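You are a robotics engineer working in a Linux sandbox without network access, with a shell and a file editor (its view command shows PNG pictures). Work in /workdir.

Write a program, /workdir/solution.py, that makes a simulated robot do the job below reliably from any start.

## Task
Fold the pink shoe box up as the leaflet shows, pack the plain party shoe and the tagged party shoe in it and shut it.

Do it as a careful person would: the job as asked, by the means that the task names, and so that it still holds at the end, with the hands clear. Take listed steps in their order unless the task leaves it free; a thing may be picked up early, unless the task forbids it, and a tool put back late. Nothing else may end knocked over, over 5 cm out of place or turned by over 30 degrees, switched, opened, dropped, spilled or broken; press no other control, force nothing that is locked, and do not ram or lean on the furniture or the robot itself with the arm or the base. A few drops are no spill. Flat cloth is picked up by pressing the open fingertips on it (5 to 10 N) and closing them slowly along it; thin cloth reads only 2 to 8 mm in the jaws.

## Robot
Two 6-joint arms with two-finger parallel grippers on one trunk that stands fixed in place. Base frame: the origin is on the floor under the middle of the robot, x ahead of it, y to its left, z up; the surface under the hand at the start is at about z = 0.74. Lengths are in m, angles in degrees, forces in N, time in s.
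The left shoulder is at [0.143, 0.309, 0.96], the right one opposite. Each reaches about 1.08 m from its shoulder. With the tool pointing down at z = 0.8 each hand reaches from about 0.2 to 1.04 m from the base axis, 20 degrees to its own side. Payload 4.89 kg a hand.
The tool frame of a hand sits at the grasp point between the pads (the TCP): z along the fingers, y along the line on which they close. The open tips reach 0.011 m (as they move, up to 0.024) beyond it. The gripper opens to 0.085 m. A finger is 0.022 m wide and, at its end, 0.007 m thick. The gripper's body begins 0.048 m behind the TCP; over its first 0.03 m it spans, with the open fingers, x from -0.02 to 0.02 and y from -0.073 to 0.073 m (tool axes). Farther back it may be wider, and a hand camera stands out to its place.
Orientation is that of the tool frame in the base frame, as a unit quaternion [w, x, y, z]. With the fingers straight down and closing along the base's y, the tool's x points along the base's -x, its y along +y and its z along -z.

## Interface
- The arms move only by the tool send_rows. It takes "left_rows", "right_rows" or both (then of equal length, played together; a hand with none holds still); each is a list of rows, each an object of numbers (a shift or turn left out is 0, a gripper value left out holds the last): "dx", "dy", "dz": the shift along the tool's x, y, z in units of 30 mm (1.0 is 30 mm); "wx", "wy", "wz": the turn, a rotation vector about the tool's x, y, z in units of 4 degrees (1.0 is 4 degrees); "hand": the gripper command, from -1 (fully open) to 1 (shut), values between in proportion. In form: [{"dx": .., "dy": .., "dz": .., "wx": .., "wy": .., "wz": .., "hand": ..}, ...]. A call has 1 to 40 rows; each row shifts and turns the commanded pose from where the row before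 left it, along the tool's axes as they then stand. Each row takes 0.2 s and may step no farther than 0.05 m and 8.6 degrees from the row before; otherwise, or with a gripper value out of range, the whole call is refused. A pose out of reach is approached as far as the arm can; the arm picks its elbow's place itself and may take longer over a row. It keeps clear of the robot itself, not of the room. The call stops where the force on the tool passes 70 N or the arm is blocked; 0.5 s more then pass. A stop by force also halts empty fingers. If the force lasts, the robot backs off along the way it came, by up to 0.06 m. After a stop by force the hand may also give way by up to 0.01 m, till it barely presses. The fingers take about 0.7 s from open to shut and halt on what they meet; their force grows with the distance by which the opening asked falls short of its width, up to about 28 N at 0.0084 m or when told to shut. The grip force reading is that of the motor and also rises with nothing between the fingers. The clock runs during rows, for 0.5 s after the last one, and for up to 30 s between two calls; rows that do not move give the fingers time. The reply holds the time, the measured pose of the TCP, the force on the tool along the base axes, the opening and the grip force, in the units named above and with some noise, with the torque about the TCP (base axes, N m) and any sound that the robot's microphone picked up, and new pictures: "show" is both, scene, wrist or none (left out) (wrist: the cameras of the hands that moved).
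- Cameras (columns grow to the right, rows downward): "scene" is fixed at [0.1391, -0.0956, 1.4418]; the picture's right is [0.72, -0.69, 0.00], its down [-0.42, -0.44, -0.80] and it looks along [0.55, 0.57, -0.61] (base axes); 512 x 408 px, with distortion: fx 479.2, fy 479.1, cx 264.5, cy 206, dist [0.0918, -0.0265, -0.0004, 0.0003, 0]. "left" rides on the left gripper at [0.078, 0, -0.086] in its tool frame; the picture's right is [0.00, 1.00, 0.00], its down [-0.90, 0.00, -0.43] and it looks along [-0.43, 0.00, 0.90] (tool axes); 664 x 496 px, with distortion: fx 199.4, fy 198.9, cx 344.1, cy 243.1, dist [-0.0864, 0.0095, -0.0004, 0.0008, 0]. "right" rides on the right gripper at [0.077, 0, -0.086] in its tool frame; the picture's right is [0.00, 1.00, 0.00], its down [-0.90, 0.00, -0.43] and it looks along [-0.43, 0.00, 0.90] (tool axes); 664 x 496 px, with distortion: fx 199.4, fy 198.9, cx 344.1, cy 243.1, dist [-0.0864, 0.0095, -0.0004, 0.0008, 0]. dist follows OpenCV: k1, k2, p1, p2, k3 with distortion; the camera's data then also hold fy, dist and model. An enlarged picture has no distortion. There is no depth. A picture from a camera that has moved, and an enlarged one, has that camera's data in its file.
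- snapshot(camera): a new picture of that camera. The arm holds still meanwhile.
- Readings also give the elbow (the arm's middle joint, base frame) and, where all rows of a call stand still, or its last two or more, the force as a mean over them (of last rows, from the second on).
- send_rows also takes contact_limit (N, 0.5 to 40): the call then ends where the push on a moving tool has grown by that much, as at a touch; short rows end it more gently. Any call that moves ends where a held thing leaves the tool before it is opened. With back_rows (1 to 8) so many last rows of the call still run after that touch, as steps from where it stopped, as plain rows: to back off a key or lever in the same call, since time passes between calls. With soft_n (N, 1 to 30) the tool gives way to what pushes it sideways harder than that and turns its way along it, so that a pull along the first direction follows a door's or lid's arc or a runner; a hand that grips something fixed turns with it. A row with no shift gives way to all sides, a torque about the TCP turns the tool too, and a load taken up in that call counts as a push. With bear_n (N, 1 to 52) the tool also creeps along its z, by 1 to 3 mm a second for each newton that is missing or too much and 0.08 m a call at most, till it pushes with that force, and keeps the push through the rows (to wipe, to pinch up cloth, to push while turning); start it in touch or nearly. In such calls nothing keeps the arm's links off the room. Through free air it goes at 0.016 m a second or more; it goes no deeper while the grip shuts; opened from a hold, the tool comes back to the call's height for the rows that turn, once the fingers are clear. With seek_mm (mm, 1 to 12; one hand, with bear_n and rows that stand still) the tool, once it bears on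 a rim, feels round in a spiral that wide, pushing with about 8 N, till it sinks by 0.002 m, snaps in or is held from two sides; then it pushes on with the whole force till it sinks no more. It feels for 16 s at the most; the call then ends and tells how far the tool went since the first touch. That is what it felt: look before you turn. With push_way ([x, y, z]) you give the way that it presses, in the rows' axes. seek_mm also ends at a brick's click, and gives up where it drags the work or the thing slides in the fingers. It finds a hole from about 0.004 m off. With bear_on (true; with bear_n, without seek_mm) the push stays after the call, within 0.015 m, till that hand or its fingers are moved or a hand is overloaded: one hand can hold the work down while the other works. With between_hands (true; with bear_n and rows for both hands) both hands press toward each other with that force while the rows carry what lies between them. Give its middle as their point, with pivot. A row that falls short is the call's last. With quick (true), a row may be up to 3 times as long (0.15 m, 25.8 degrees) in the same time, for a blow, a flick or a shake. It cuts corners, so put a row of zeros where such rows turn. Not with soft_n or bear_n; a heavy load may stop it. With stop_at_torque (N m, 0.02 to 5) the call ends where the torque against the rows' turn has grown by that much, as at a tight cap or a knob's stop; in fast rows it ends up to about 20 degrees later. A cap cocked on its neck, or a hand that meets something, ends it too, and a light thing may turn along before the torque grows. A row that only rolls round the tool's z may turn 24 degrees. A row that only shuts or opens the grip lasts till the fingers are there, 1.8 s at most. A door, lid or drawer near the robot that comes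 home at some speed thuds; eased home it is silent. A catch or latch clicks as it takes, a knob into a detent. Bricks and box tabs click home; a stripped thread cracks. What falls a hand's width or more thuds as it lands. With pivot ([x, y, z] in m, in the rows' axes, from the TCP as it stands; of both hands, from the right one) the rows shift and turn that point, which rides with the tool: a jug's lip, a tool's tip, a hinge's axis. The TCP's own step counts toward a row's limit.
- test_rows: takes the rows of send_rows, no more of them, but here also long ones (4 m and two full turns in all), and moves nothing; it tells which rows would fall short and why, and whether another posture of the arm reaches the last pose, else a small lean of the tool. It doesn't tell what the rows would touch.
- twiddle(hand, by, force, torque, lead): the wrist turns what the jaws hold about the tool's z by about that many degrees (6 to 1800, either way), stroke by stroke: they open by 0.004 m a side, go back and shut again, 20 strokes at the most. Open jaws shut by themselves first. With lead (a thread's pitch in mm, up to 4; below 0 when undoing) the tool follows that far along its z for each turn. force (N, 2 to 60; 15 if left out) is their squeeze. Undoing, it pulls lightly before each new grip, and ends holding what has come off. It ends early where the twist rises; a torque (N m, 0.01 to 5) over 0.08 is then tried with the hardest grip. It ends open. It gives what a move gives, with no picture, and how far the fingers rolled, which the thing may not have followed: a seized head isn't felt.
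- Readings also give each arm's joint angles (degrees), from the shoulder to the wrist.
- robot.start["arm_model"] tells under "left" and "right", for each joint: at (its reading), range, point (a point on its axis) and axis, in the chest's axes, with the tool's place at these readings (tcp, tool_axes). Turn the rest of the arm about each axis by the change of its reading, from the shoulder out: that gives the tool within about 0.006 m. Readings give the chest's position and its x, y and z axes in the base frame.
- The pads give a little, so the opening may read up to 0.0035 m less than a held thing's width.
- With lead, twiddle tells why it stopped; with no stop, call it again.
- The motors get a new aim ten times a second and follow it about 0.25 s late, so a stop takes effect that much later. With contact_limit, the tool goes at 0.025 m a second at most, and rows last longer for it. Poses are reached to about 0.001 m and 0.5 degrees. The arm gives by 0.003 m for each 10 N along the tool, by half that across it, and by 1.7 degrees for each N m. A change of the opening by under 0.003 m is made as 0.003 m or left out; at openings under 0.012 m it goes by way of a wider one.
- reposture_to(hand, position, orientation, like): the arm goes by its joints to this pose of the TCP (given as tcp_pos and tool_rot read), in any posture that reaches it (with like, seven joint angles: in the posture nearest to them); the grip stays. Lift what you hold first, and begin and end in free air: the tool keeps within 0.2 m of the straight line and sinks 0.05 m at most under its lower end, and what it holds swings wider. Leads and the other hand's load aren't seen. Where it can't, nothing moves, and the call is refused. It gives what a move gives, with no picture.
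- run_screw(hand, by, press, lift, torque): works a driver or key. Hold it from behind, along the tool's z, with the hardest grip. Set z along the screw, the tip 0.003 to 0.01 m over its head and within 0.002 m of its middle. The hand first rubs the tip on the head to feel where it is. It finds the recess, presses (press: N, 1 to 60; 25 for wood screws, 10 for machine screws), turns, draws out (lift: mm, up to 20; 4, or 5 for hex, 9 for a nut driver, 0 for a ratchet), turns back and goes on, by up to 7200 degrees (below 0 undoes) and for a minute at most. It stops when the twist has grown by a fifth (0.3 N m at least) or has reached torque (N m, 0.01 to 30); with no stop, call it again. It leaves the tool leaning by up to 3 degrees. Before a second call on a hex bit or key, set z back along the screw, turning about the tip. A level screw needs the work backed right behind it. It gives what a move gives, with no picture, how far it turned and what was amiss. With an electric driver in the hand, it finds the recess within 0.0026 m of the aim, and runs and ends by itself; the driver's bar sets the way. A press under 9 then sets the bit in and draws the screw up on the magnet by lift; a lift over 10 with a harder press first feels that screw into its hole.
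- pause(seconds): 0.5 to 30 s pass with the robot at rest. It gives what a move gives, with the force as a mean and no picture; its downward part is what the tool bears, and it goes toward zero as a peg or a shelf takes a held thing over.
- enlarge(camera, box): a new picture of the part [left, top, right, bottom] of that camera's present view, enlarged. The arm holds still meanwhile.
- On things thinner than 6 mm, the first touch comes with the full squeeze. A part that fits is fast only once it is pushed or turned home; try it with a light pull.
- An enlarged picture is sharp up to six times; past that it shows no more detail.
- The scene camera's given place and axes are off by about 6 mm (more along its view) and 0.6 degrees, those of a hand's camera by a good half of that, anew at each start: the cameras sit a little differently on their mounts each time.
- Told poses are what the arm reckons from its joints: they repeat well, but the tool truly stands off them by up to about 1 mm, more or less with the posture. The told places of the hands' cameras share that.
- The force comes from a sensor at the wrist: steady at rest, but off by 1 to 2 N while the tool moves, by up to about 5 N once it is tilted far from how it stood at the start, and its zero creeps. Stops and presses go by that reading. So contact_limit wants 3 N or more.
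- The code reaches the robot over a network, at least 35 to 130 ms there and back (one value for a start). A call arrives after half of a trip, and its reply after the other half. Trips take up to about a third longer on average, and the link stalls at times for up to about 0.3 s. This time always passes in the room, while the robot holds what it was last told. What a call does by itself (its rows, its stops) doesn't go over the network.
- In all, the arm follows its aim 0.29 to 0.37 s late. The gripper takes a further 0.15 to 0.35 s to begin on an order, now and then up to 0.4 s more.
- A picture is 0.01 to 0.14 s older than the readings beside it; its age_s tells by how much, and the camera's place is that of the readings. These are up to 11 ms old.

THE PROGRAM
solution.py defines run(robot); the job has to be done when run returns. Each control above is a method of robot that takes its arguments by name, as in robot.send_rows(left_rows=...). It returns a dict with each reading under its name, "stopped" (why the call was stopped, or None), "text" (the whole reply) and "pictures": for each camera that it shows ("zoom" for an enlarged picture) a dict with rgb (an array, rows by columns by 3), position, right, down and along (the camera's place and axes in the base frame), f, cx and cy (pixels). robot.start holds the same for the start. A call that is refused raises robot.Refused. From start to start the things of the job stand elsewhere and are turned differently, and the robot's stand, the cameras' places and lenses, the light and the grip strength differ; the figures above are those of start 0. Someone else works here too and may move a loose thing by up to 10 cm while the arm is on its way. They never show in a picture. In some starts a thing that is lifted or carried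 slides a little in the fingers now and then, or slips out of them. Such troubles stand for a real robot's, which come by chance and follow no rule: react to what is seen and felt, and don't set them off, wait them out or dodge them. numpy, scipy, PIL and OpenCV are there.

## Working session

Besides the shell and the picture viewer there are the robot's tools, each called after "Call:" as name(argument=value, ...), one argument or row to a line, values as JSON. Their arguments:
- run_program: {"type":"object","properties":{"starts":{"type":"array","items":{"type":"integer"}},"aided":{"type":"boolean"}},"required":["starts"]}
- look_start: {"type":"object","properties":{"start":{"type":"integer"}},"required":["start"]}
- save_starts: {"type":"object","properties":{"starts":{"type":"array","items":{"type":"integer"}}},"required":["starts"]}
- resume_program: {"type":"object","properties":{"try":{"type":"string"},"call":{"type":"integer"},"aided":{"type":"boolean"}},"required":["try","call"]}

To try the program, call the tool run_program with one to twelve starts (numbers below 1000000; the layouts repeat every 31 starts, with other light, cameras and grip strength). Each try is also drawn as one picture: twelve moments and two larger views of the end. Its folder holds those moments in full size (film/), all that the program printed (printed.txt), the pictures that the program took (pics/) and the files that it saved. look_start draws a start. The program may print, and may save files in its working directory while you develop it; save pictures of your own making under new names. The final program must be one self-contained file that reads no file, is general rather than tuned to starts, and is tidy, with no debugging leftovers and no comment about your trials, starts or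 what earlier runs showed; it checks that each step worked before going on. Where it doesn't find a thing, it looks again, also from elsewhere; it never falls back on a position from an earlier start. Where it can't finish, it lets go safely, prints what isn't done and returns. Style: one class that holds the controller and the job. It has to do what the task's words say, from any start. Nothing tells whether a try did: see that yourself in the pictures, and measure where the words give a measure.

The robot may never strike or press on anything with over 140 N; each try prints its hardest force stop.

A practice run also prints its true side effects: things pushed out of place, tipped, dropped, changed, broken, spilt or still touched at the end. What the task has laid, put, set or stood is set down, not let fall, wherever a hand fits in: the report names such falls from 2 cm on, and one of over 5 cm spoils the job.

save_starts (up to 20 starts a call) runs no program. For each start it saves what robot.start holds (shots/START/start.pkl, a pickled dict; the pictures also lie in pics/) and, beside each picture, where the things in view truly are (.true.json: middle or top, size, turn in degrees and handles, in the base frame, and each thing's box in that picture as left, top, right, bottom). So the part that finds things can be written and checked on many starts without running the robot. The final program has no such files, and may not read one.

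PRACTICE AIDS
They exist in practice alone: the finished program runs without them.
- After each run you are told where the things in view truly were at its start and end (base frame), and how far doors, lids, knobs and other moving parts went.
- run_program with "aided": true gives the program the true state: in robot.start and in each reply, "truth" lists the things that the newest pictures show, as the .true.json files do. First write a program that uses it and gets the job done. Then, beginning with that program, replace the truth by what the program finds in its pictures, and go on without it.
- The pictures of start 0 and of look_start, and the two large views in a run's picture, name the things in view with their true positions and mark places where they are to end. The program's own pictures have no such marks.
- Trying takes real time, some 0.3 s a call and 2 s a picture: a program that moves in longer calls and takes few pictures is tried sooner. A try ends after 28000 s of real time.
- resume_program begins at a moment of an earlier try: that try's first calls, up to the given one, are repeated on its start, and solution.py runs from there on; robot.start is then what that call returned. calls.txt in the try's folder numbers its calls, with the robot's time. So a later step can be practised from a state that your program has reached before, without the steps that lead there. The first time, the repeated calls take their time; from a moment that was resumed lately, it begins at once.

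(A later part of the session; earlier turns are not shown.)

```bash
cd /workdir; sed -n 1,420p dev/steps.py
```

```text
#CLASS
class Steps(Vision):
    # Handling the card

    def approach(self, hover):
        """Take hands to their hover poses; begin anew where the box has been moved meanwhile."""
        for _ in range(3):
            paths = hover()
            self.move(paths, wait=2)
            state = self.locate([self.snap(h) for h in HANDS if h not in self.busy])
            if state and max(abs(state[key] - self.state[key]) for key in PLACE) < 7:
                return
            self.park(*(side for side, h in HAND.items() if h in paths))
            self.look()
        self.move(hover())

    def hold(self, h, spot, axes, above):
        """Come from above a spot of the card, press on it, and check that the box lies where it was seen."""
        self.approach(lambda: {h: self.pose(spot + above, axes)})
        self.press(h, spot, axes, 40)
        self.look()
        if np.linalg.norm(self.tip(h) - spot) > 20:
            raise Halted('the box has been moved')

    def attempt(self, step, *arguments):
        try:
            step(*arguments)
        except Halted:
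            self.retreat()

    def achieve(self, step, done, failure):
        """Do a step, and again while its check fails."""
        for _ in range(3):
            self.attempt(step)
            if done():
                return
        raise RuntimeError(failure)

    def expect(self, angles):
        self.state.update(angles)
        self.loose.update(angles)

    def stands(self, name, least):
        self.look(name)
        return self.state[name] >= least

    def against(self, point, normal, axes):
        """The pose in which the shut fingertips touch the card, from the normal's side, at a point of its middle."""
        stand = 1.3 + 11 * abs(normal @ axes[:, 0]) + 5.5 * abs(normal @ axes[:, 1])
        return self.pose(point + stand * normal, axes)

    def push_arc(self, hinge, out, up, radius, angles, axes):
        """Poses that push a flap, which lies along out and folds toward up, through the angles."""
        return [self.against(hinge + radius * (cos(a) * out + sin(a) * up), sin(a) * out - cos(a) * up, axes)
                for a in angles]

    def hook_arc(self, hinge, out, length, depth, angles, axes):
        """Poses that fold a flap up with a finger that leans outward and reaches so far under its free edge."""
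        slope = np.degrees(np.arctan2(-axes[2, 2], -axes[:, 2] @ out)) + 7
        poses = []
        for a in angles:
            b = max(a, slope)
            edge = hinge + length * (cos(a) * out + sin(a) * Z)
            under = min(depth, (edge[2] - 8) / sin(b))
            poses.append(self.against(edge - under * (cos(b) * out + sin(b) * Z), sin(b) * out - cos(b) * Z, axes))
        return poses

    def lift_edge(self, h, hinge, out, length, axes, newtons, angle):
        """Lift the free edge of a flat flap by the friction of an upright finger that is pushed against it."""
        def at(r, z):
            return self.pose(hinge + (r + 11) * out + z * Z, axes)
        for newtons in (newtons, newtons + 3, newtons + 5):
            self.move({h: [at(length + 9, 40), at(length + 9, 7)]}, step=25, wait=2)
            rest = self.force(h)
            self.move({h: at(length + 9, -4)}, step=2, strict=False, contact_limit=3)
            low, reach = self.tip(h)[2] - 0.5 if self.now['stopped'] else 1, length - newtons / 5
            self.move({h: at(length + 9, low)})
            for _ in range(4):
                self.move({h: at(reach, low)}, step=2, wait=2)
                push = (self.force(h) - rest) @ out
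                if push > newtons - 1.5:
                    break
                reach -= min(4, (newtons - push) / 3)
            centre = (self.tip(h) - hinge) @ out - 11 - length
            rise = np.r_[1:4, 4:10:1.5, 10:angle + 1:2.5]
            self.move({h: [at(centre + (reach - centre) * cos(a), low + (reach - centre) * sin(a)) for a in rise]})
            self.dwell(3)
            load = self.force(h); self.ang('lifted')
            self.move({h: at(length + 14, 0.9 * length * sin(angle))}, step=10, wait=5)
            self.resync(h)
            print(f'lifted {push:.1f} {load - self.force(h)} centre {centre:.1f} low {low:.1f}')
            if np.linalg.norm(load - self.force(h)) > 0.8:
                return

    def on_front(self, lean=0.0):
        """The tip's place and the tool's axes for the left hand on the front wall; over shoes it takes only the rim."""
        tilt = turn(V, np.clip(self.state['front'], 75, 90) - 90 + lean)
        return vec(-69, 35, 1.3) + (32 if self.packed is None else 48) * tilt @ Z, tilt @ tool(0, 0, 90)

    def pinch_front(self, lean=0.0):
        """Pinch the front wall with the left hand, and so lean it in by an angle."""
        for _ in range(3):
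            (seen, _), (tip, axes), gap = self.on_front(), self.on_front(lean), 35 + lean
            self.approach(lambda: {'left': self.pose(seen - 90 * axes[:, 2], axes, gap)})
            self.move({'left': self.pose(seen, axes, gap)}, step=20)
            self.move({'left': self.pose(tip, axes)}, wait=3)
            if 1 < self.width('left') < 6:
                return tip, axes
            self.let_go(tip, axes)
            self.park(1)
            self.look()
        raise RuntimeError('the front wall cannot be gripped')

    def let_go(self, tip, axes):
        self.move({'left': self.pose(tip, axes, 26)}, wait=3)
        self.move({'left': self.pose(tip - 70 * axes[:, 2], axes, 26)})

    def slide(self, goal):
        """Slide the box by its front wall; one that is loose and too near to the shoulder is first leaned in."""
        near = self.strain(1, self.pose(*self.on_front()))[1] > 10
        lean = 106 - min(self.state['front'], 90) if near and 'front' in self.loose else 0
        self.pinch_front(lean)
        paths = {h: [] for h in HANDS}
        for *place, lean in np.linspace([*map(self.state.get, PLACE), lean], [*map(goal.get, PLACE), 0], 9):
            self.state.update(zip(PLACE, place))
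            tip, axes = self.on_front(lean)
            paths['left'].append(self.pose(tip + Z, axes))
            paths['right'].append(self.lookout(-1))
        self.move(paths, step=16, wait=2, strict=False)
        self.let_go(tip, axes)
        self.park(1, -1)

    def arrange(self, goal, zones, extremes, left=400, right=220, depth=320):
        """Slide the box toward a goal, so that the zones (u, u, v, v) are free of shoes and the extremes within reach.

        Each extreme is a side, a place for that hand's fingertips and the tool's two leans. The box's middle keeps
        the distances given from the table's left and right edge, and no more than depth from its front edge.
        """
        table, zones, views = self.table, np.reshape(zones, (-1, 2, 2)), self.look()
        extremes = [(side, tip, tool(*leans)) for side, tip, *leans in extremes]
        for side in self.shoes:
            self.spot_shoe(side, views, 1.45)
        shoes = np.reshape([place[:3] + k * turn(Z, place[3]) @ U
                            for place in self.shoes.values() for k in (-62, -20, 20, 58)], (-1, 3))

        def score(state):
            origin, axes = vec(state['x'], state['y'], TABLE), turn(Z, state['angle'])
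            local = ((shoes - origin) @ axes)[:, None, :2]
            beyond = np.maximum(zones[..., 0] - local, local - zones[..., 1])
            room = np.linalg.norm(np.maximum(beyond, 0), axis=-1) + np.minimum(beyond.max(-1), 0)
            crowding = np.maximum(38 - room, 0).max(0, initial=0)
            strain = np.ravel([self.strain(side, (origin + axes @ (tip - 24 * hand[:, 2]), axes @ hand, 0))
                               for side, tip, hand in extremes])
            u, v, _ = (origin - table['origin']) @ table['axes']
            overhang = np.maximum((table['front'] + 120 - u, u - table['front'] - depth,
                                   v + left - table['left'], table['right'] + right - v), 0)
            bearing = np.mean([np.degrees(np.arctan2(*(origin - p)[1::-1])) for p in self.shoulders.values()])
            away = np.abs(vec(*(state[key] for key in PLACE)) - goal - max(bearing, 0) * Z) / (35, 35, 6)
            hazard = (crowding @ crowding + strain @ strain) / 50 + overhang @ overhang / 10
            return -away @ np.minimum(away, 4) - hazard
        for _ in range(3):
            best = climb(score, self.state, dict(x=24, y=24, angle=6), 4)
            print('arrange', goal, vec(*(self.state[k] for k in PLACE)), round(score(self.state), 1), '->', vec(*(best[k] for k in PLACE)), round(score(best), 1))
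            if score(best) - score(self.state) < 1.5:
                return
            self.attempt(self.slide, best)
            self.look()

    # Folding the tray

    def front_ways(self, side):
        """How the hand of a side best lifts the front wall's edge and hooks under it, and the other holds the base."""
        lift = self.easiest(side, *(((-152, side * v, 0), tool(0.5, side * lean)) for v, lean in ((-25, 0), (85, 20))))
        hook = self.easiest(side, *(((-155, side * (30 + a), 30), turn(Z, -side * a) @ tool(-35, 0, 180 + 90 * side))
                                    for a in (0, 15, 30, 45, 55)))
        hold = self.easiest(-side, *(((50, 0.55 * lift[0][1] - side * v, 2.6), tool(0, -side * lean))
                                     for v, lean in ((26, 30), (71, 35), (126, 40))))
        return lift, hook, hold

    def raise_front(self):
        """Lift the front wall's edge, reach under it and bend it over until it stands by itself."""
        def strain(side):
            ways = zip((side, side, -side), self.front_ways(side))
            return sum(self.strain(arm, self.pose(*way)).sum() for arm, way in ways) - 10 * side
        side = min(HAND, key=strain)
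        h, ((edge, lifter), (start, hook), (spot, holder)) = HAND[side], self.front_ways(side)
        hinge = vec(-69, start[1], 1.3); print('front', side, edge, start, spot)
        self.hold(HAND[-side], spot, holder, (0, -20 * side, 87))
        self.move({h: self.pose(edge + (0, 25 * side, 90), lifter)})
        if self.state['front'] < 15:
            self.lift_edge(h, edge + 83 * U, -U, 63, lifter, 18, 50)
        self.move({h: [self.pose(start, hook), self.pose(start + (10, 0, -22), hook)]})
        self.move({h: self.hook_arc(hinge, -U, 63, 15, range(10, 131, 10), hook)}, step=7)
        self.move({h: self.push_arc(hinge, -U, Z, 50, (140, 150, 160), hook)}, step=5)
        self.dwell(12); self.say('front bent'); self.ang()
        self.expect({'front': 88, 'left front ear': -27, 'right front ear': -27})
        self.move({h: [*self.push_arc(hinge, -U, Z, 50, (140, 120, 100, 80, 70), hook),
                       self.pose(start + (50, 0, 70), hook)]}, step=12)
        self.shift(HAND[-side], vec(0, -40 * side, 100))
        self.park(1, -1)

    def raise_back(self):
        """Bring the right hand under the lid, and with it bend the back wall over until it stands by itself."""
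        under, hinge = tool(4, -51, 120), vec(69, -58, 1.3)
        if self.state['back'] < 35:
            tip, axes = self.pinch_front()
            self.move({'right': [self.pose((120, -130, 190), tool(0, -35, 150)), self.pose((285, -140, 150), under)]})
            pivot, tilts = vec(-67, 238, 0), [turn(U, -24 * k) @ turn(V, -5 * k) for k in np.linspace(0, 1, 5)]
            roll = [self.pose(pivot + tilt @ (tip - pivot), tilt @ axes) for tilt in tilts]
            self.move({'left': roll}, step=8, wait=1); self.heights()
            self.move({'right': [self.pose((285, -115, 80), under), self.pose((285, -57, 40), under)]}, step=20); self.heights()
            self.move({'left': roll[::-1]}, step=8); self.heights()
            self.let_go(tip, axes)
            spot, holder = self.easiest(1, *(((-15, -20, 2.6), tool(-20, lean)) for lean in (0, 15, 28)))
            self.move({'left': self.pose(spot + 97 * Z, holder)})
            self.press('left', spot, holder, 35)
            self.move({'right': self.push_arc(hinge, U, Z, 218, range(20, 106, 5), under)}, step=20)
            self.dwell(4)
            self.move({'right': self.push_arc(hinge, U, Z, 218, range(100, 39, -10), under)}, step=25)
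            self.shift('left', 110 * Z)
        else:
            self.move({'right': [self.pose((130, -260, 230), tool(0, -35, 150)), self.pose((250, -200, 170), under),
                                 *self.push_arc(hinge, U, Z, 218, [40], under)]})
        self.move({'left': self.pose((-10, 205, 100), tool(-25, 10, 135))})
        self.press('left', vec(-10, 205, 2.6), tool(-25, 10, 135), 35)
        sweep = []
        for a in range(48, 139, 10):
            k = np.interp(a, (88, 138), (0, 1))
            axes = tool(4 + 11 * k, 31 * k - 51, 120)
            sweep += self.push_arc(hinge + 28 * k * V, U, Z, min(218, 52 + 7 * (138 - a)), [a], axes)
        self.move({'right': sweep[:-2]}, step=20)
        self.move({'right': sweep[-2:]}, step=8)
        hinge = hinge + 28 * V
        self.move({'right': self.push_arc(hinge, U, Z, 52, (145, 152, 160, 168), axes)}, step=4)
        self.dwell(12); self.say('back bent'); self.ang('back bent')
        self.expect({'back': 92, 'lid': 0, 'left back ear': -35, 'right back ear': -35})
        back = [self.push_arc(hinge, U, Z, 52, [a], tool(np.interp(a, (85, 140), (45, 15)), -30, 120))[0]
                for a in range(150, 79, -10)]
        self.move({'right': back + [self.pose((130, -190, 70), tool(30, -30, 120)),
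                                    self.pose((90, -250, 190), tool(0, -30, 150))]}, step=20)
        self.shift('left', 110 * Z)
        self.park(1, -1)

    def hold_base(self, side):
        if HAND[side] not in self.busy:
            self.hold(HAND[side], vec(-4, side * 40, 2.6), tool(0, side * 15, 180 - 90 * side), (-36, side * 50, 117))

    def leave_base(self, side):
        self.shift(HAND[side], 25 * Z)
        self.shift(HAND[side], vec(-35, side * 40, 95))
        self.park(side)

    def ear_path(self, side, end, angles):
        hinge, poses = vec(end * 69, side * 105, 24), []
        for a in angles:
            if end > 0:
                axes = tool(np.interp(a, (-30, 60), (4, -23)), side * np.interp(a, (40, 110), (27, 15)),
                            180 - side * np.interp(a, (40, 100), (90, 0)))
                radius = np.interp(a, (40, 90), (60, 46))
            else:
                axes = tool(np.interp(a, (70, 130), (-12, 5)), side * 15)
                radius = np.interp(a, (0, 70), (54, 46))
            poses += self.push_arc(hinge, side * V, -end * U, radius, [a], axes)
        return poses

    def fold_ear(self, side, end, name):
        """Bend an ear so far in that it springs back to the line of the side wall."""
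        self.hold_base(-side)
        h, out, up, ahead = HAND[side], side * self.axes @ V, 75 * Z, self.axes @ U
        path = self.ear_path(side, end, range(-50 - 10 * (end > 0), 161, 10))
        p, axes, _ = path[0]
        self.move({h: [(p + 1.6 * up + 65 * out - 50 * (end + 1) * ahead, axes, 0), (p + 0.7 * up + 55 * out, axes, 0),
                       (p + 25 * out, axes, 0), path[0]]})
        self.move({h: path}, step=12)
        self.dwell(10); self.say('ear')
        self.expect({name: 88})
        back = self.ear_path(side, end, range(150, 89, -10))
        p, axes, _ = back[-1]
        self.move({h: back + [(p + 28 * out, axes, 0), (p + 45 * out + up - 20 * ahead, axes, 0)]}, step=15)
        self.park(side)

    def roll_path(self, side):
        """Poses in which one finger stands a side wall up and rolls it over while the other comes to lie behind it."""
        out, poses = side * V, []

        def way(angle):
            return cos(angle) * out + sin(angle) * Z

        def add(point, facing, lean, slant, gap=0, behind=None):
            axes, across, normal = turn(U, -side * lean) @ tool(-slant), way(-lean), way(facing - 90)
            finger = point + slant * U + normal * (1.3 + 11 * abs(normal @ axes[:, 0]) + 2.5 * abs(normal @ across))
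            if behind:
                gap = (109.6 + behind - finger @ out) / cos(lean) - 3.5
            poses.append(self.pose(finger + (3.5 + gap / 2) * across, axes, gap))
        for outer, top, inner, radius, *hand in (
                (0, 0, 40, 27, 35, 15), (6, 5, 48, 26, 35, 15), (18, 8, 52, 26, 35, 15), (32, 8, 54, 26, 33, 20),
                (46, 8, 54, 27, 30, 26, 10), (60, 8, 54, 28, 27, 32, 25), (75, 8, 54, 29, 24, 37, 40),
                (90, 10, 55, 31, 20, 37, 55), (90, 30, 55, 33, 20, 37, 50), (90, 48, 56, 35, 18, 37, 0, 12),
                (90, 65, 57, 37, 13, 37, 0, 9), (90, 78, 60, 39, 7, 37, 0, 6), (90, 86, 68, 40, 2, 37, 0, 4),
                (90, 88, 79, 40, 0, 37, 0, 2)):
            facing = outer + top + inner
            crease = 108.3 * out + 1.3 * Z + 63.2 * way(outer) + 6.7 * way(outer + top)
            add(crease + radius * way(facing), facing, *hand)
        return poses

    def fold_side(self, side):
        """Stand a side wall up, roll it over the ears and press it down until its tabs click."""
        h, lifter, astride = HAND[side], tool(camera=270), tool(-37)
        self.hold_base(-side)
        self.move({h: self.pose((-4, side * 250, 110), lifter)})
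        self.lift_edge(h, vec(-4, side * 177, 0), side * V, 61.2, lifter, 15, 68); self.ang('rest')
        path = self.roll_path(side)
        axes = self.axes.T @ path[0][1]
        self.move({h: [self.pose((15, side * 265, 50), axes), self.pose((15, side * 245, 14), axes), path[0]]}, step=15)
        self.move({h: path[1:8]}, step=10)
        self.move({h: path[8:]}, step=5); self.ang('rolled')
        self.move({h: self.pose((37, side * 105, 26), astride, 14)}, wait=2)
        self.leave_base(-side)
        self.busy.add(h)
        self.clicks = 0
        self.expect({f'{h} {part}': 90 for part in ('outer', 'top', 'inner')})
        for gap, newtons in ((7.5, 40), (4.5, 50), (7.5, 52), (1, 52)):
            self.grip(h, gap)
            self.bear(h, newtons, 4); self.say(f'pressed {self.clicks}', [h]); self.ang()
            if self.clicks:
                break
        else:
            self.hold_base(-side)
        self.move({h: self.pose(self.tip(h) + 3 * Z, astride, 26)}, wait=3)
        self.move({h: self.pose((-20, side * 105, 110), astride, 26)})
        self.park(side)

    def locked(self, h):
        """Whether a side wall stands rolled over; from then on it holds the ears and the other walls square."""
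        parts = [f'{h} {part}' for part in ('outer', 'top', 'inner')]
        self.state.update(dict.fromkeys(parts, 90))
        if self.stands(parts[0], 80):
            fixed = ['front', 'back', f'{h} front ear', f'{h} back ear', *parts]
            self.state.update(dict.fromkeys(fixed, 90))
            self.loose -= set(fixed)
            return True
        self.expect(dict.fromkeys(parts, self.state[parts[0]]))
        self.look(*parts)
        return False

    def build_side(self, side):
        h = HAND[side]
        for end, name in ((1, h + ' back ear'), (-1, h + ' front ear')):
            self.achieve(lambda: self.fold_ear(side, end, name), lambda: self.stands(name, 50),
                         f'the {name} does not stay in')
        self.achieve(lambda: self.fold_side(side), lambda: self.locked(h), f'the {h} wall is not locked')

    # Packing the shoes

    def holding(self, place, hand, gap=0.0, back=0.0):
        """The pose of a hand, with the axes given in the shoe's own, that holds by its waist a shoe at a place."""
        place = vec(*place)
        shoe = turn(Z, place[3]) @ turn(V, place[4])
        axes = shoe @ hand
        return self.pose(place[:3] + shoe @ vec(-8, 0, 18) - back * axes[:, 2], axes, 46)[:2] + (gap,)

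    def stance(self, side, place):
        """The least lean toward the heel, and cant, with which an arm reaches a shoe and then the box."""
        def cost(lean, cant):
            poses = (self.holding(place, tool(-lean, -cant)),
                     self.holding(place + (0, 0, 50, 0, 0), tool(-lean, -cant), back=60),
                     self.holding((-20, 0, 84, -90 * side, 0), tool(-lean)))
            return abs(lean - place[4]) + 2 * cant + np.max([self.strain(side, pose) for pose in poses], 0).sum()
        return min(product(range(0, 50, 5), range(0, 25, 5)), key=lambda angles: cost(*angles))

    def shoe_in_box(self, views):
        """The place of a shoe, other than the one packed before, that is in the box or on a side wall, or None."""
        level, leaning = product((-16, 0, 16), [2.6], [0]), product((-60, -45, -30, 30, 45, 60), [35], (-25, 25))
        places = [(u, v, z, heading, pitch) for v, z, pitch in (*level, *leaning)
                  for u, heading in product(range(-40, 41, 8), (-105, -90, -75, 75, 90, 105))]
        place = self.find_shoe(views, self.in_base(places), 0.8)
        return None if place is None else self.in_box(place)

    def seated(self, place, least):
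        """Whether a shoe stands lengthwise on the floor of the box, at least so far toward its back."""
        return place is not None and place[0] > least and (np.abs(np.abs(place[1:]) - (0, 2.6, 90, 0)) < (22, 3, 20, 9)).all()

    def make_room(self):
        self.arrange((620, 0, -42), [(-80, 230, -170, 170)],
                     [(-1, (-29, -8, 100), 0, -15), (1, (-25, 235, 58), -40, 0)])

    def stray_shoe(self):
        """The place of a shoe that lies in, on or against the box, as seen from four sides, or None."""
        views = self.look()
        for side, h in HAND.items():
            self.move({h: self.viewpoint(side, (-45, side * 50, 215), tool(-20))}, wait=2, strict=False)
            views.append(self.snap(h))
            self.park(side)
        places = [(u, v, z, heading, pitch)
                  for u, v, heading in product(range(-90, 51, 14), range(-168, 169, 14), range(0, 360, 20))
                  for z, pitch in ((2, 0), (35, -25), (35, 25), (48, -38), (48, 38), (66, 0))]
        place = self.find_shoe(views, self.in_base(places), 0.9)
        return None if place is None else self.in_box(place)

    def seek_shoe(self, side):
        """Look for a shoe on its side of the table, from several places if need be; draw the box away if it is near."""
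        h, views = HAND[side], []
        for u, v, lean in ((130, 270, 25), (-20, 260, 10), (200, 230, 10)):
            self.move({h: self.viewpoint(side, (u, side * v, 275), tool(-lean))}, wait=2, strict=False)
            views.append(self.snap(h))
            found = self.spot_shoe(side, views, 1.2)
            if found is not None:
                if (np.abs(self.in_box(found)[:2]) > (260, 195)).any():
                    return self.in_box(found)
                break
        self.park(side)
        stray = self.stray_shoe()
        if stray is not None and (found is None or stray[2] > 12):
            return stray
        if found is None:
            raise RuntimeError('a shoe cannot be found')
        self.make_room()
        return self.in_box(found)

    def hover_over(self, side, place):
```

```bash
cd /workdir; sed -n 420,670p dev/steps.py
```

```text
    def hover_over(self, side, place):
        """Hover over a shoe, and seek it anew if it is not seen there; returns its place and the stance."""
        for _ in range(4):
            lean, cant = self.stance(side, place); print('stance', lean, cant)
            way = [self.holding(place + (0, 0, 50, 0, 0), tool(-lean, -cant), 80, back) for back in (130, 60)]
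            self.move({HAND[side]: way}, wait=2, strict=False)
            if place[2] > 1:
                return place, lean, cant
            seen = self.find_shoe([self.snap(HAND[side])], self.in_base([place]), 1.3)
            if seen is not None and np.abs(wrap(self.in_box(seen) - place)).max() < 15:
                return self.in_box(seen), lean, cant
            place = self.seek_shoe(side)
        raise Halted('a shoe is not where it was seen')

    def set_down(self, h, place, hand):
        """Lower the shoe by feel; tells whether it came all the way."""
        pose = self.holding(place, hand)
        self.move({h: pose}, step=8, wait=1, retries=0, strict=False, contact_limit=6); self.say('down', [h])
        return self.measured(h)[0][2] < pose[0][2] + 10

    def put_in(self, h, way, place, hand):
        """Carry a shoe along a way and lower it into the box; tells whether it went in."""
        self.carry(h, [self.holding(step, hand) for step in way])
        slip = self.slip(h, way[-1])
        if abs(slip) > 8:
            place[1] -= slip * sin(place[3])
        self.state = self.locate([self.snap(other) for other in HANDS if other != h]) or self.state
        self.move({h: self.holding((*place[:2], 72, *place[3:]), hand)}, wait=1, retries=0)
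        return self.set_down(h, place, hand)

    def stow(self, side, place, u, height):
        """Grip a shoe and carry it round the lid's wing, across the side wall and down into the box.

        A shoe that can be reached only by its heel, or that does not go in, is set down beside the box.
        """
        place, lean, cant = self.hover_over(side, place)
        h, gap, heading = HAND[side], 56 if place[2] > 1 else 80, -90 * side
        hand, canted = tool(-lean), tool(-lean, -cant)
        remote = self.strain(side, self.holding(place, canted))[0] > 20
        seen, place = place, place - 42 * remote * vec(cos(place[3]), sin(place[3]), 0, 0, 0)
        self.move({h: self.holding(place, canted, gap, 45)}, wait=3 * (gap < 80))
        self.move({h: self.holding(place, canted, gap)}, step=8, contact_limit=10)
        self.move({h: self.holding(place, canted)}, wait=4); self.say('fetched', [h])
        if not 30 < self.width(h) < 54 or (seen[2] < 1 and abs(self.slip(h, seen)) > 25):
            raise Halted('a shoe is not gripped by its waist')
        way = [(40, side * 255, 12, 0, 0), (-25, side * 235, 40, 0, 0), (-35, side * 190, 84, heading / 3, 0),
               (-30, side * 100, 84, heading, 0), (min(u, -12), 0, 84, heading, 0)]
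        at_box = abs(place[1]) < 170 and place[0] < 70
        self.move({h: self.holding(place + (0, 0, 84 if at_box else 12, 0, 0), canted)}, retries=0)
        place = vec(u, 0, 2.6 + height, heading, 0)
        if remote or not self.put_in(h, way[4 * at_box:], place, hand):
            back = way[:1] if remote else way[::-1]
            self.move({h: [self.holding(step, hand) for step in back]}, step=20, retries=0)
            place = way[0] - vec(0, 0, 14, 0, 0)
            self.set_down(h, place, hand)
        self.grip(h, 54, 3)
        self.move({h: [self.holding(place + (du, 0, dz, 0, 0), hand, 54) for du, dz in ((0, 42), (-10, 88))]}, step=15)

    def carry(self, h, path):
        self.move({h: path}, step=20, wait=2, retries=0)

    def release(self, h):
        """Open a hand and lift it; a shoe that it still holds is first set down by feel."""
        if self.width(h) > self.gap[h] + 25:
            self.shift(h, -self.tip(h)[2] * Z, step=8, contact_limit=6)
        self.grip(h, max(56, self.gap[h]))
        self.shift(h, 100 * Z)

    def pack(self, side, u, height):
        place = None
        for _ in range(6):
            try:
                self.stow(side, self.seek_shoe(side) if place is None else place, u, height)
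            except Halted:
                self.release(HAND[side])
            self.park(side)
            place = self.shoe_in_box(self.look()); self.shoe_truth()
            if self.seated(place, u - 12):
                self.shoes.pop(side, None)
                return
            if place is not None:
                place = self.stray_shoe()
        raise RuntimeError('a shoe is not in the box')

    def at_back(self):
        """Whether the first shoe stands at the back wall; from then on it is left out of the search for shoes."""
        place = self.shoe_in_box(self.look())
        self.packed = place if self.seated(place, 24) else None
        return self.packed is not None

    def push_back(self):
        """Open the fingers between the front wall and the first shoe, which so slides to the back wall."""
        axes = tool(7, 0, 90)
        self.approach(lambda: {'left': self.pose((-44, 0, 125), tool(0, 0, 90))})
        self.move({'left': [self.pose((-44, 0, 60), axes), self.pose((-48, 0, 21), axes)]}, step=15, contact_limit=10)
        self.move({'left': [self.pose((gap / 2 - 48, 0, 21 - gap / 15), axes, gap) for gap in range(6, 64, 7)]}, wait=3); self.say('spread')
        self.move({'left': self.pose((-20, 0, 19), axes, 40)}, wait=2)
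        self.move({'left': self.pose((-30, 0, 125), tool(0, 0, 90), 40)})
        self.park(1)

    # Shutting the lid

    def fold_tuck(self):
        """Pinch the tuck flap and twist it toward the box."""
        def at(angle, gap=0.0, reach=27, down=0.0, aside=0.0):
            tilt = turn(V, -angle)
            return self.pose(vec(72, aside, 198.8 - down) + reach * tilt @ Z, tilt @ tool(0, 0, 90), gap)
        self.approach(lambda: {'left': self.pose((-10, 170, 250), tool(-10, 5, 120), 60)})
        self.move({'left': [at(8, 60, aside=135), at(8, 60)]})
        self.move({'left': at(8)}, wait=3)
        self.move({'left': [at(a, down=1.5) for a in range(16, 89, 9)]}, spin=5, strict=False)
        self.dwell(12); self.say('tuck')
        self.expect({'tuck': 47})
        self.move({'left': [at(a, down=0.5) for a in range(79, 54, -8)]}, spin=5)
        self.move({'left': at(55, 40)}, wait=3)
        self.move({'left': at(55, 40, 85)})
        self.park(1)

    def wing_grip(self, side, wing, lid=0.0, gap=0.0, back=0.0):
        """The pose of a hand that pinches a wing of the lid."""
        twist, shut = turn(Z, side * wing), turn(V, -lid)
        axes = twist @ tool(0, side * 25, 180 - 90 * side)
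        tip = vec(0, side * 97, 72) + twist @ (side * 38 * V) - back * axes[:, 2]
        return self.pose(LID_HINGE + shut @ tip - np.interp(lid, (0, 15), (0.5, 2)) * Z, shut @ axes, gap)

    def enter_wings(self):
        """Pinch both wings, twist them in and lower the lid by them until they are between the side walls."""
        def both(*poses):
            return {h: [self.wing_grip(side, *pose) for pose in poses] for side, h in HAND.items()}
        self.approach(lambda: {h: self.pose((0, side * 190, 220), tool(0, side * 15, 180 - 60 * side), 50)
                               for side, h in HAND.items()})
        wing, lid = np.mean([self.state[h + ' wing'] for h in HANDS]), self.state['lid']
        self.move(both((wing, lid, 50, 70), (wing, lid, 50)), step=18)
        self.move(both((wing, lid)), wait=3)
        self.expect({'left wing': 50, 'right wing': 50})
        if not all(1 < self.width(h) < 6 for h in HANDS):
            raise Halted('a wing is not gripped')
        self.move(both(*((wing, a) for a in np.linspace(lid, 0, 6)), *((a,) for a in np.linspace(wing, 95, 6))), spin=5); self.say('wings'); self.ang()
        self.move(both(*((np.interp(a, (30, 45), (95, 90)), a) for a in range(0, 46, 5))), spin=3); self.say('lid'); self.ang()

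    def leave_wing(self, side):
        self.move({HAND[side]: self.wing_grip(side, 90, 45, 18)}, wait=3)
        self.move({HAND[side]: self.wing_grip(side, 90, 45, 18, 75)}, step=15)

    def claw(self, lid, tuck, gap, lift=0.0):
        """The pose of the left hand with one fingertip on the tuck flap and the other over the lid."""
        along = turn(V, -lid - tuck) @ Z
        finger = LID_HINGE + turn(V, -lid) @ vec(0, 20, 134.5) + 27 * along + 3.3 * np.cross(V, along) + lift * Z
        return self.pose(finger + (gap / 2 + 2) * turn(V, -31) @ U, tool(-31, 0, 90), gap)

    def lid_push(self, lid, gap, lift=0.0):
        """The pose of the left hand with its far fingertip on the lid."""
        finger = LID_HINGE + turn(V, -lid) @ vec(1.3, 20, 108) + lift * Z
        return self.pose(finger - gap / 2 * turn(V, -31) @ U, tool(-31, 0, 90), gap)

    def enter_tuck(self):
        """Take the lid over from the wings, back the box with the right hand and steer the flap into it."""
        stop = tool(8, -10, 330)
        self.leave_wing(1)
        self.move({'left': self.pose((-150, 120, 190), tool(-50, 8, 150))}, wait=2)
        self.state.update({'lid': 45, 'left wing': 88, 'right wing': 88})
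        self.loose, self.busy = set(), {'right'}
        self.look()
        self.move({'left': [self.pose((-100, 50, 210), tool(-31, 0, 90), 50), self.claw(45, 47, 50, 20)]})
        self.move({'left': self.claw(45, 47, 50)}, step=8, wait=1); self.say('touch')
        self.leave_wing(-1); self.ang('right free')
        self.move({'right': [self.pose((-90, -200, 140), tool(-33, -18, 200)),
                             self.pose((20, -200, 150), tool(0, -8, 270)),
                             *(self.pose(tip, stop) for tip in ((115, -170, 110), (105, -10, 60), (97, -10, 38)))]})
        self.move({'right': self.pose((80, -10, 38), stop)}, step=5); self.say('stop'); self.ang()
        tip_in = ((48, 58, 50), (52, 70, 50), (55, 82, 50))
        curl = ((57, 95, 46), (58, 108, 38), (60, 121, 30))
        sink = ((65, 120, 31), (70, 116, 34))
        for phase in (tip_in, curl, sink):
            self.move({'left': [self.claw(*angles) for angles in phase]}, step=5, wait=1); self.say('tuck'); self.ang()
        self.move({'left': [self.lid_push(70 + k / 2, 34 + 4 * k) for k in range(1, 6)]}, wait=2); self.say('open'); self.ang()
        self.move({'right': [self.pose((105, -10, 50), stop), self.pose((105, -60, 190), tool(0, -10, 300))]})
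        self.park(-1)

    def close_lid(self):
        if self.state['lid'] < 45:
            self.enter_wings()
            self.enter_tuck()
        elif self.state['tuck'] > 75:
            self.approach(lambda: {'left': self.lid_push(60, 54, 30)})
        else:
            raise RuntimeError('the tuck flap is outside the box')
        self.move({'left': [self.lid_push(lid, 54) for lid in (74, 78, 82, 86, 89, 92)]}, step=5); self.say('shut'); self.ang()
        self.dwell(10)
        self.move({'left': self.lid_push(92, 54, 80)}, step=8)

    def is_shut(self):
        """Look across the lid from both sides: it has to lie flat, its flap inside."""
        self.move({h: self.viewpoint(side, (-50, side * 160, 165), tool(-43, side * 20, 180 - 25 * side))
                   for side, h in HAND.items()}, wait=2, strict=False)
        flaps = {'lid': 90, 'tuck': 90, 'left wing': 88, 'right wing': 88}
        self.expect(flaps)
        views = self.look(*flaps)
        self.park(1, -1); print('excess', [self.excess({**self.state, **flaps}, view) for view in views])
        return min(self.excess({**self.state, **flaps}, view) for view in views) < 12

    # The job

    def walls(self):
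        self.achieve(self.raise_front, lambda: self.stands('front', 65), 'the front wall does not stand')
        self.arrange((630, 10, -45), [FLAPS, EARS_OUT, LID, TUCK],
                     [(-1, (285, -140, 150), 4, -51), (-1, (87, -30, 51), 45, -30), (1, (-15, -20, 100), -20, 28),
                      (1, (-69, 35, 32), 0, 0)], depth=180)
        self.achieve(self.raise_back, lambda: self.stands('back', 80), 'the back wall does not stand')

    def right_side(self):
        self.arrange((640, 0, -46), [FLAPS, EARS_OUT, (-45, 40, -330, -230)],
                     [(-1, (15, -265, 50), -16, -34), (-1, (-20, -105, 110), -37, 0), (-1, (127, -179, 76), 4, -27),
                      (-1, (-118, -190, 120), -12, -15)])
        self.build_side(-1)

    def left_side(self):
        self.arrange((590, -20, -22), [(-70, 70, -112, 241), (-132, 135, 0, 185), (-45, 40, 230, 330)],
                     [(1, (15, 265, 50), -16, 34), (1, (127, 179, 76), 4, 27), (-1, (-4, -40, 36), 0, -15)], left=455)
        self.build_side(1)

    def shoes_in(self):
        self.make_room()
        self.pack(1, -5, 0)
        self.achieve(self.push_back, self.at_back, 'the first shoe is not at the back')
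        self.pack(-1, -29, 8)

    def shut(self):
        self.arrange((575, -10, -22), [],
                     [(1, (-160, 120, 190), -50, 8), (1, (-88, 97, 112), -70, 0), (1, (35, 0, 198), -91, 0),
                      (-1, (-105, -150, 130), -45, -10), (-1, (95, -10, 60), 8, -10)], left=430, right=155)
        self.achieve(self.fold_tuck, lambda: self.stands('tuck', 30), 'the tuck flap is not folded')
        self.achieve(self.close_lid, self.is_shut, 'the lid is not shut')

    def work(self):
        stages = [(self.calibrate, 'finding the blank'), (self.walls, 'the front and back walls'),
                  (self.right_side, 'the right wall'), (self.left_side, 'the left wall'),
                  (self.shoes_in, 'packing the shoes'), (self.shut, 'shutting the lid')]
        try:
            while stages:
                stages[0][0]()
                del stages[0]
            print('The box is folded, packed and shut.')
        except (RuntimeError, self.robot.Refused) as error:
            print(f'Stopped: {error}. Not done: {", ".join(name for _, name in stages)}.')
            with suppress(RuntimeError, self.robot.Refused):
                self.retreat()
```

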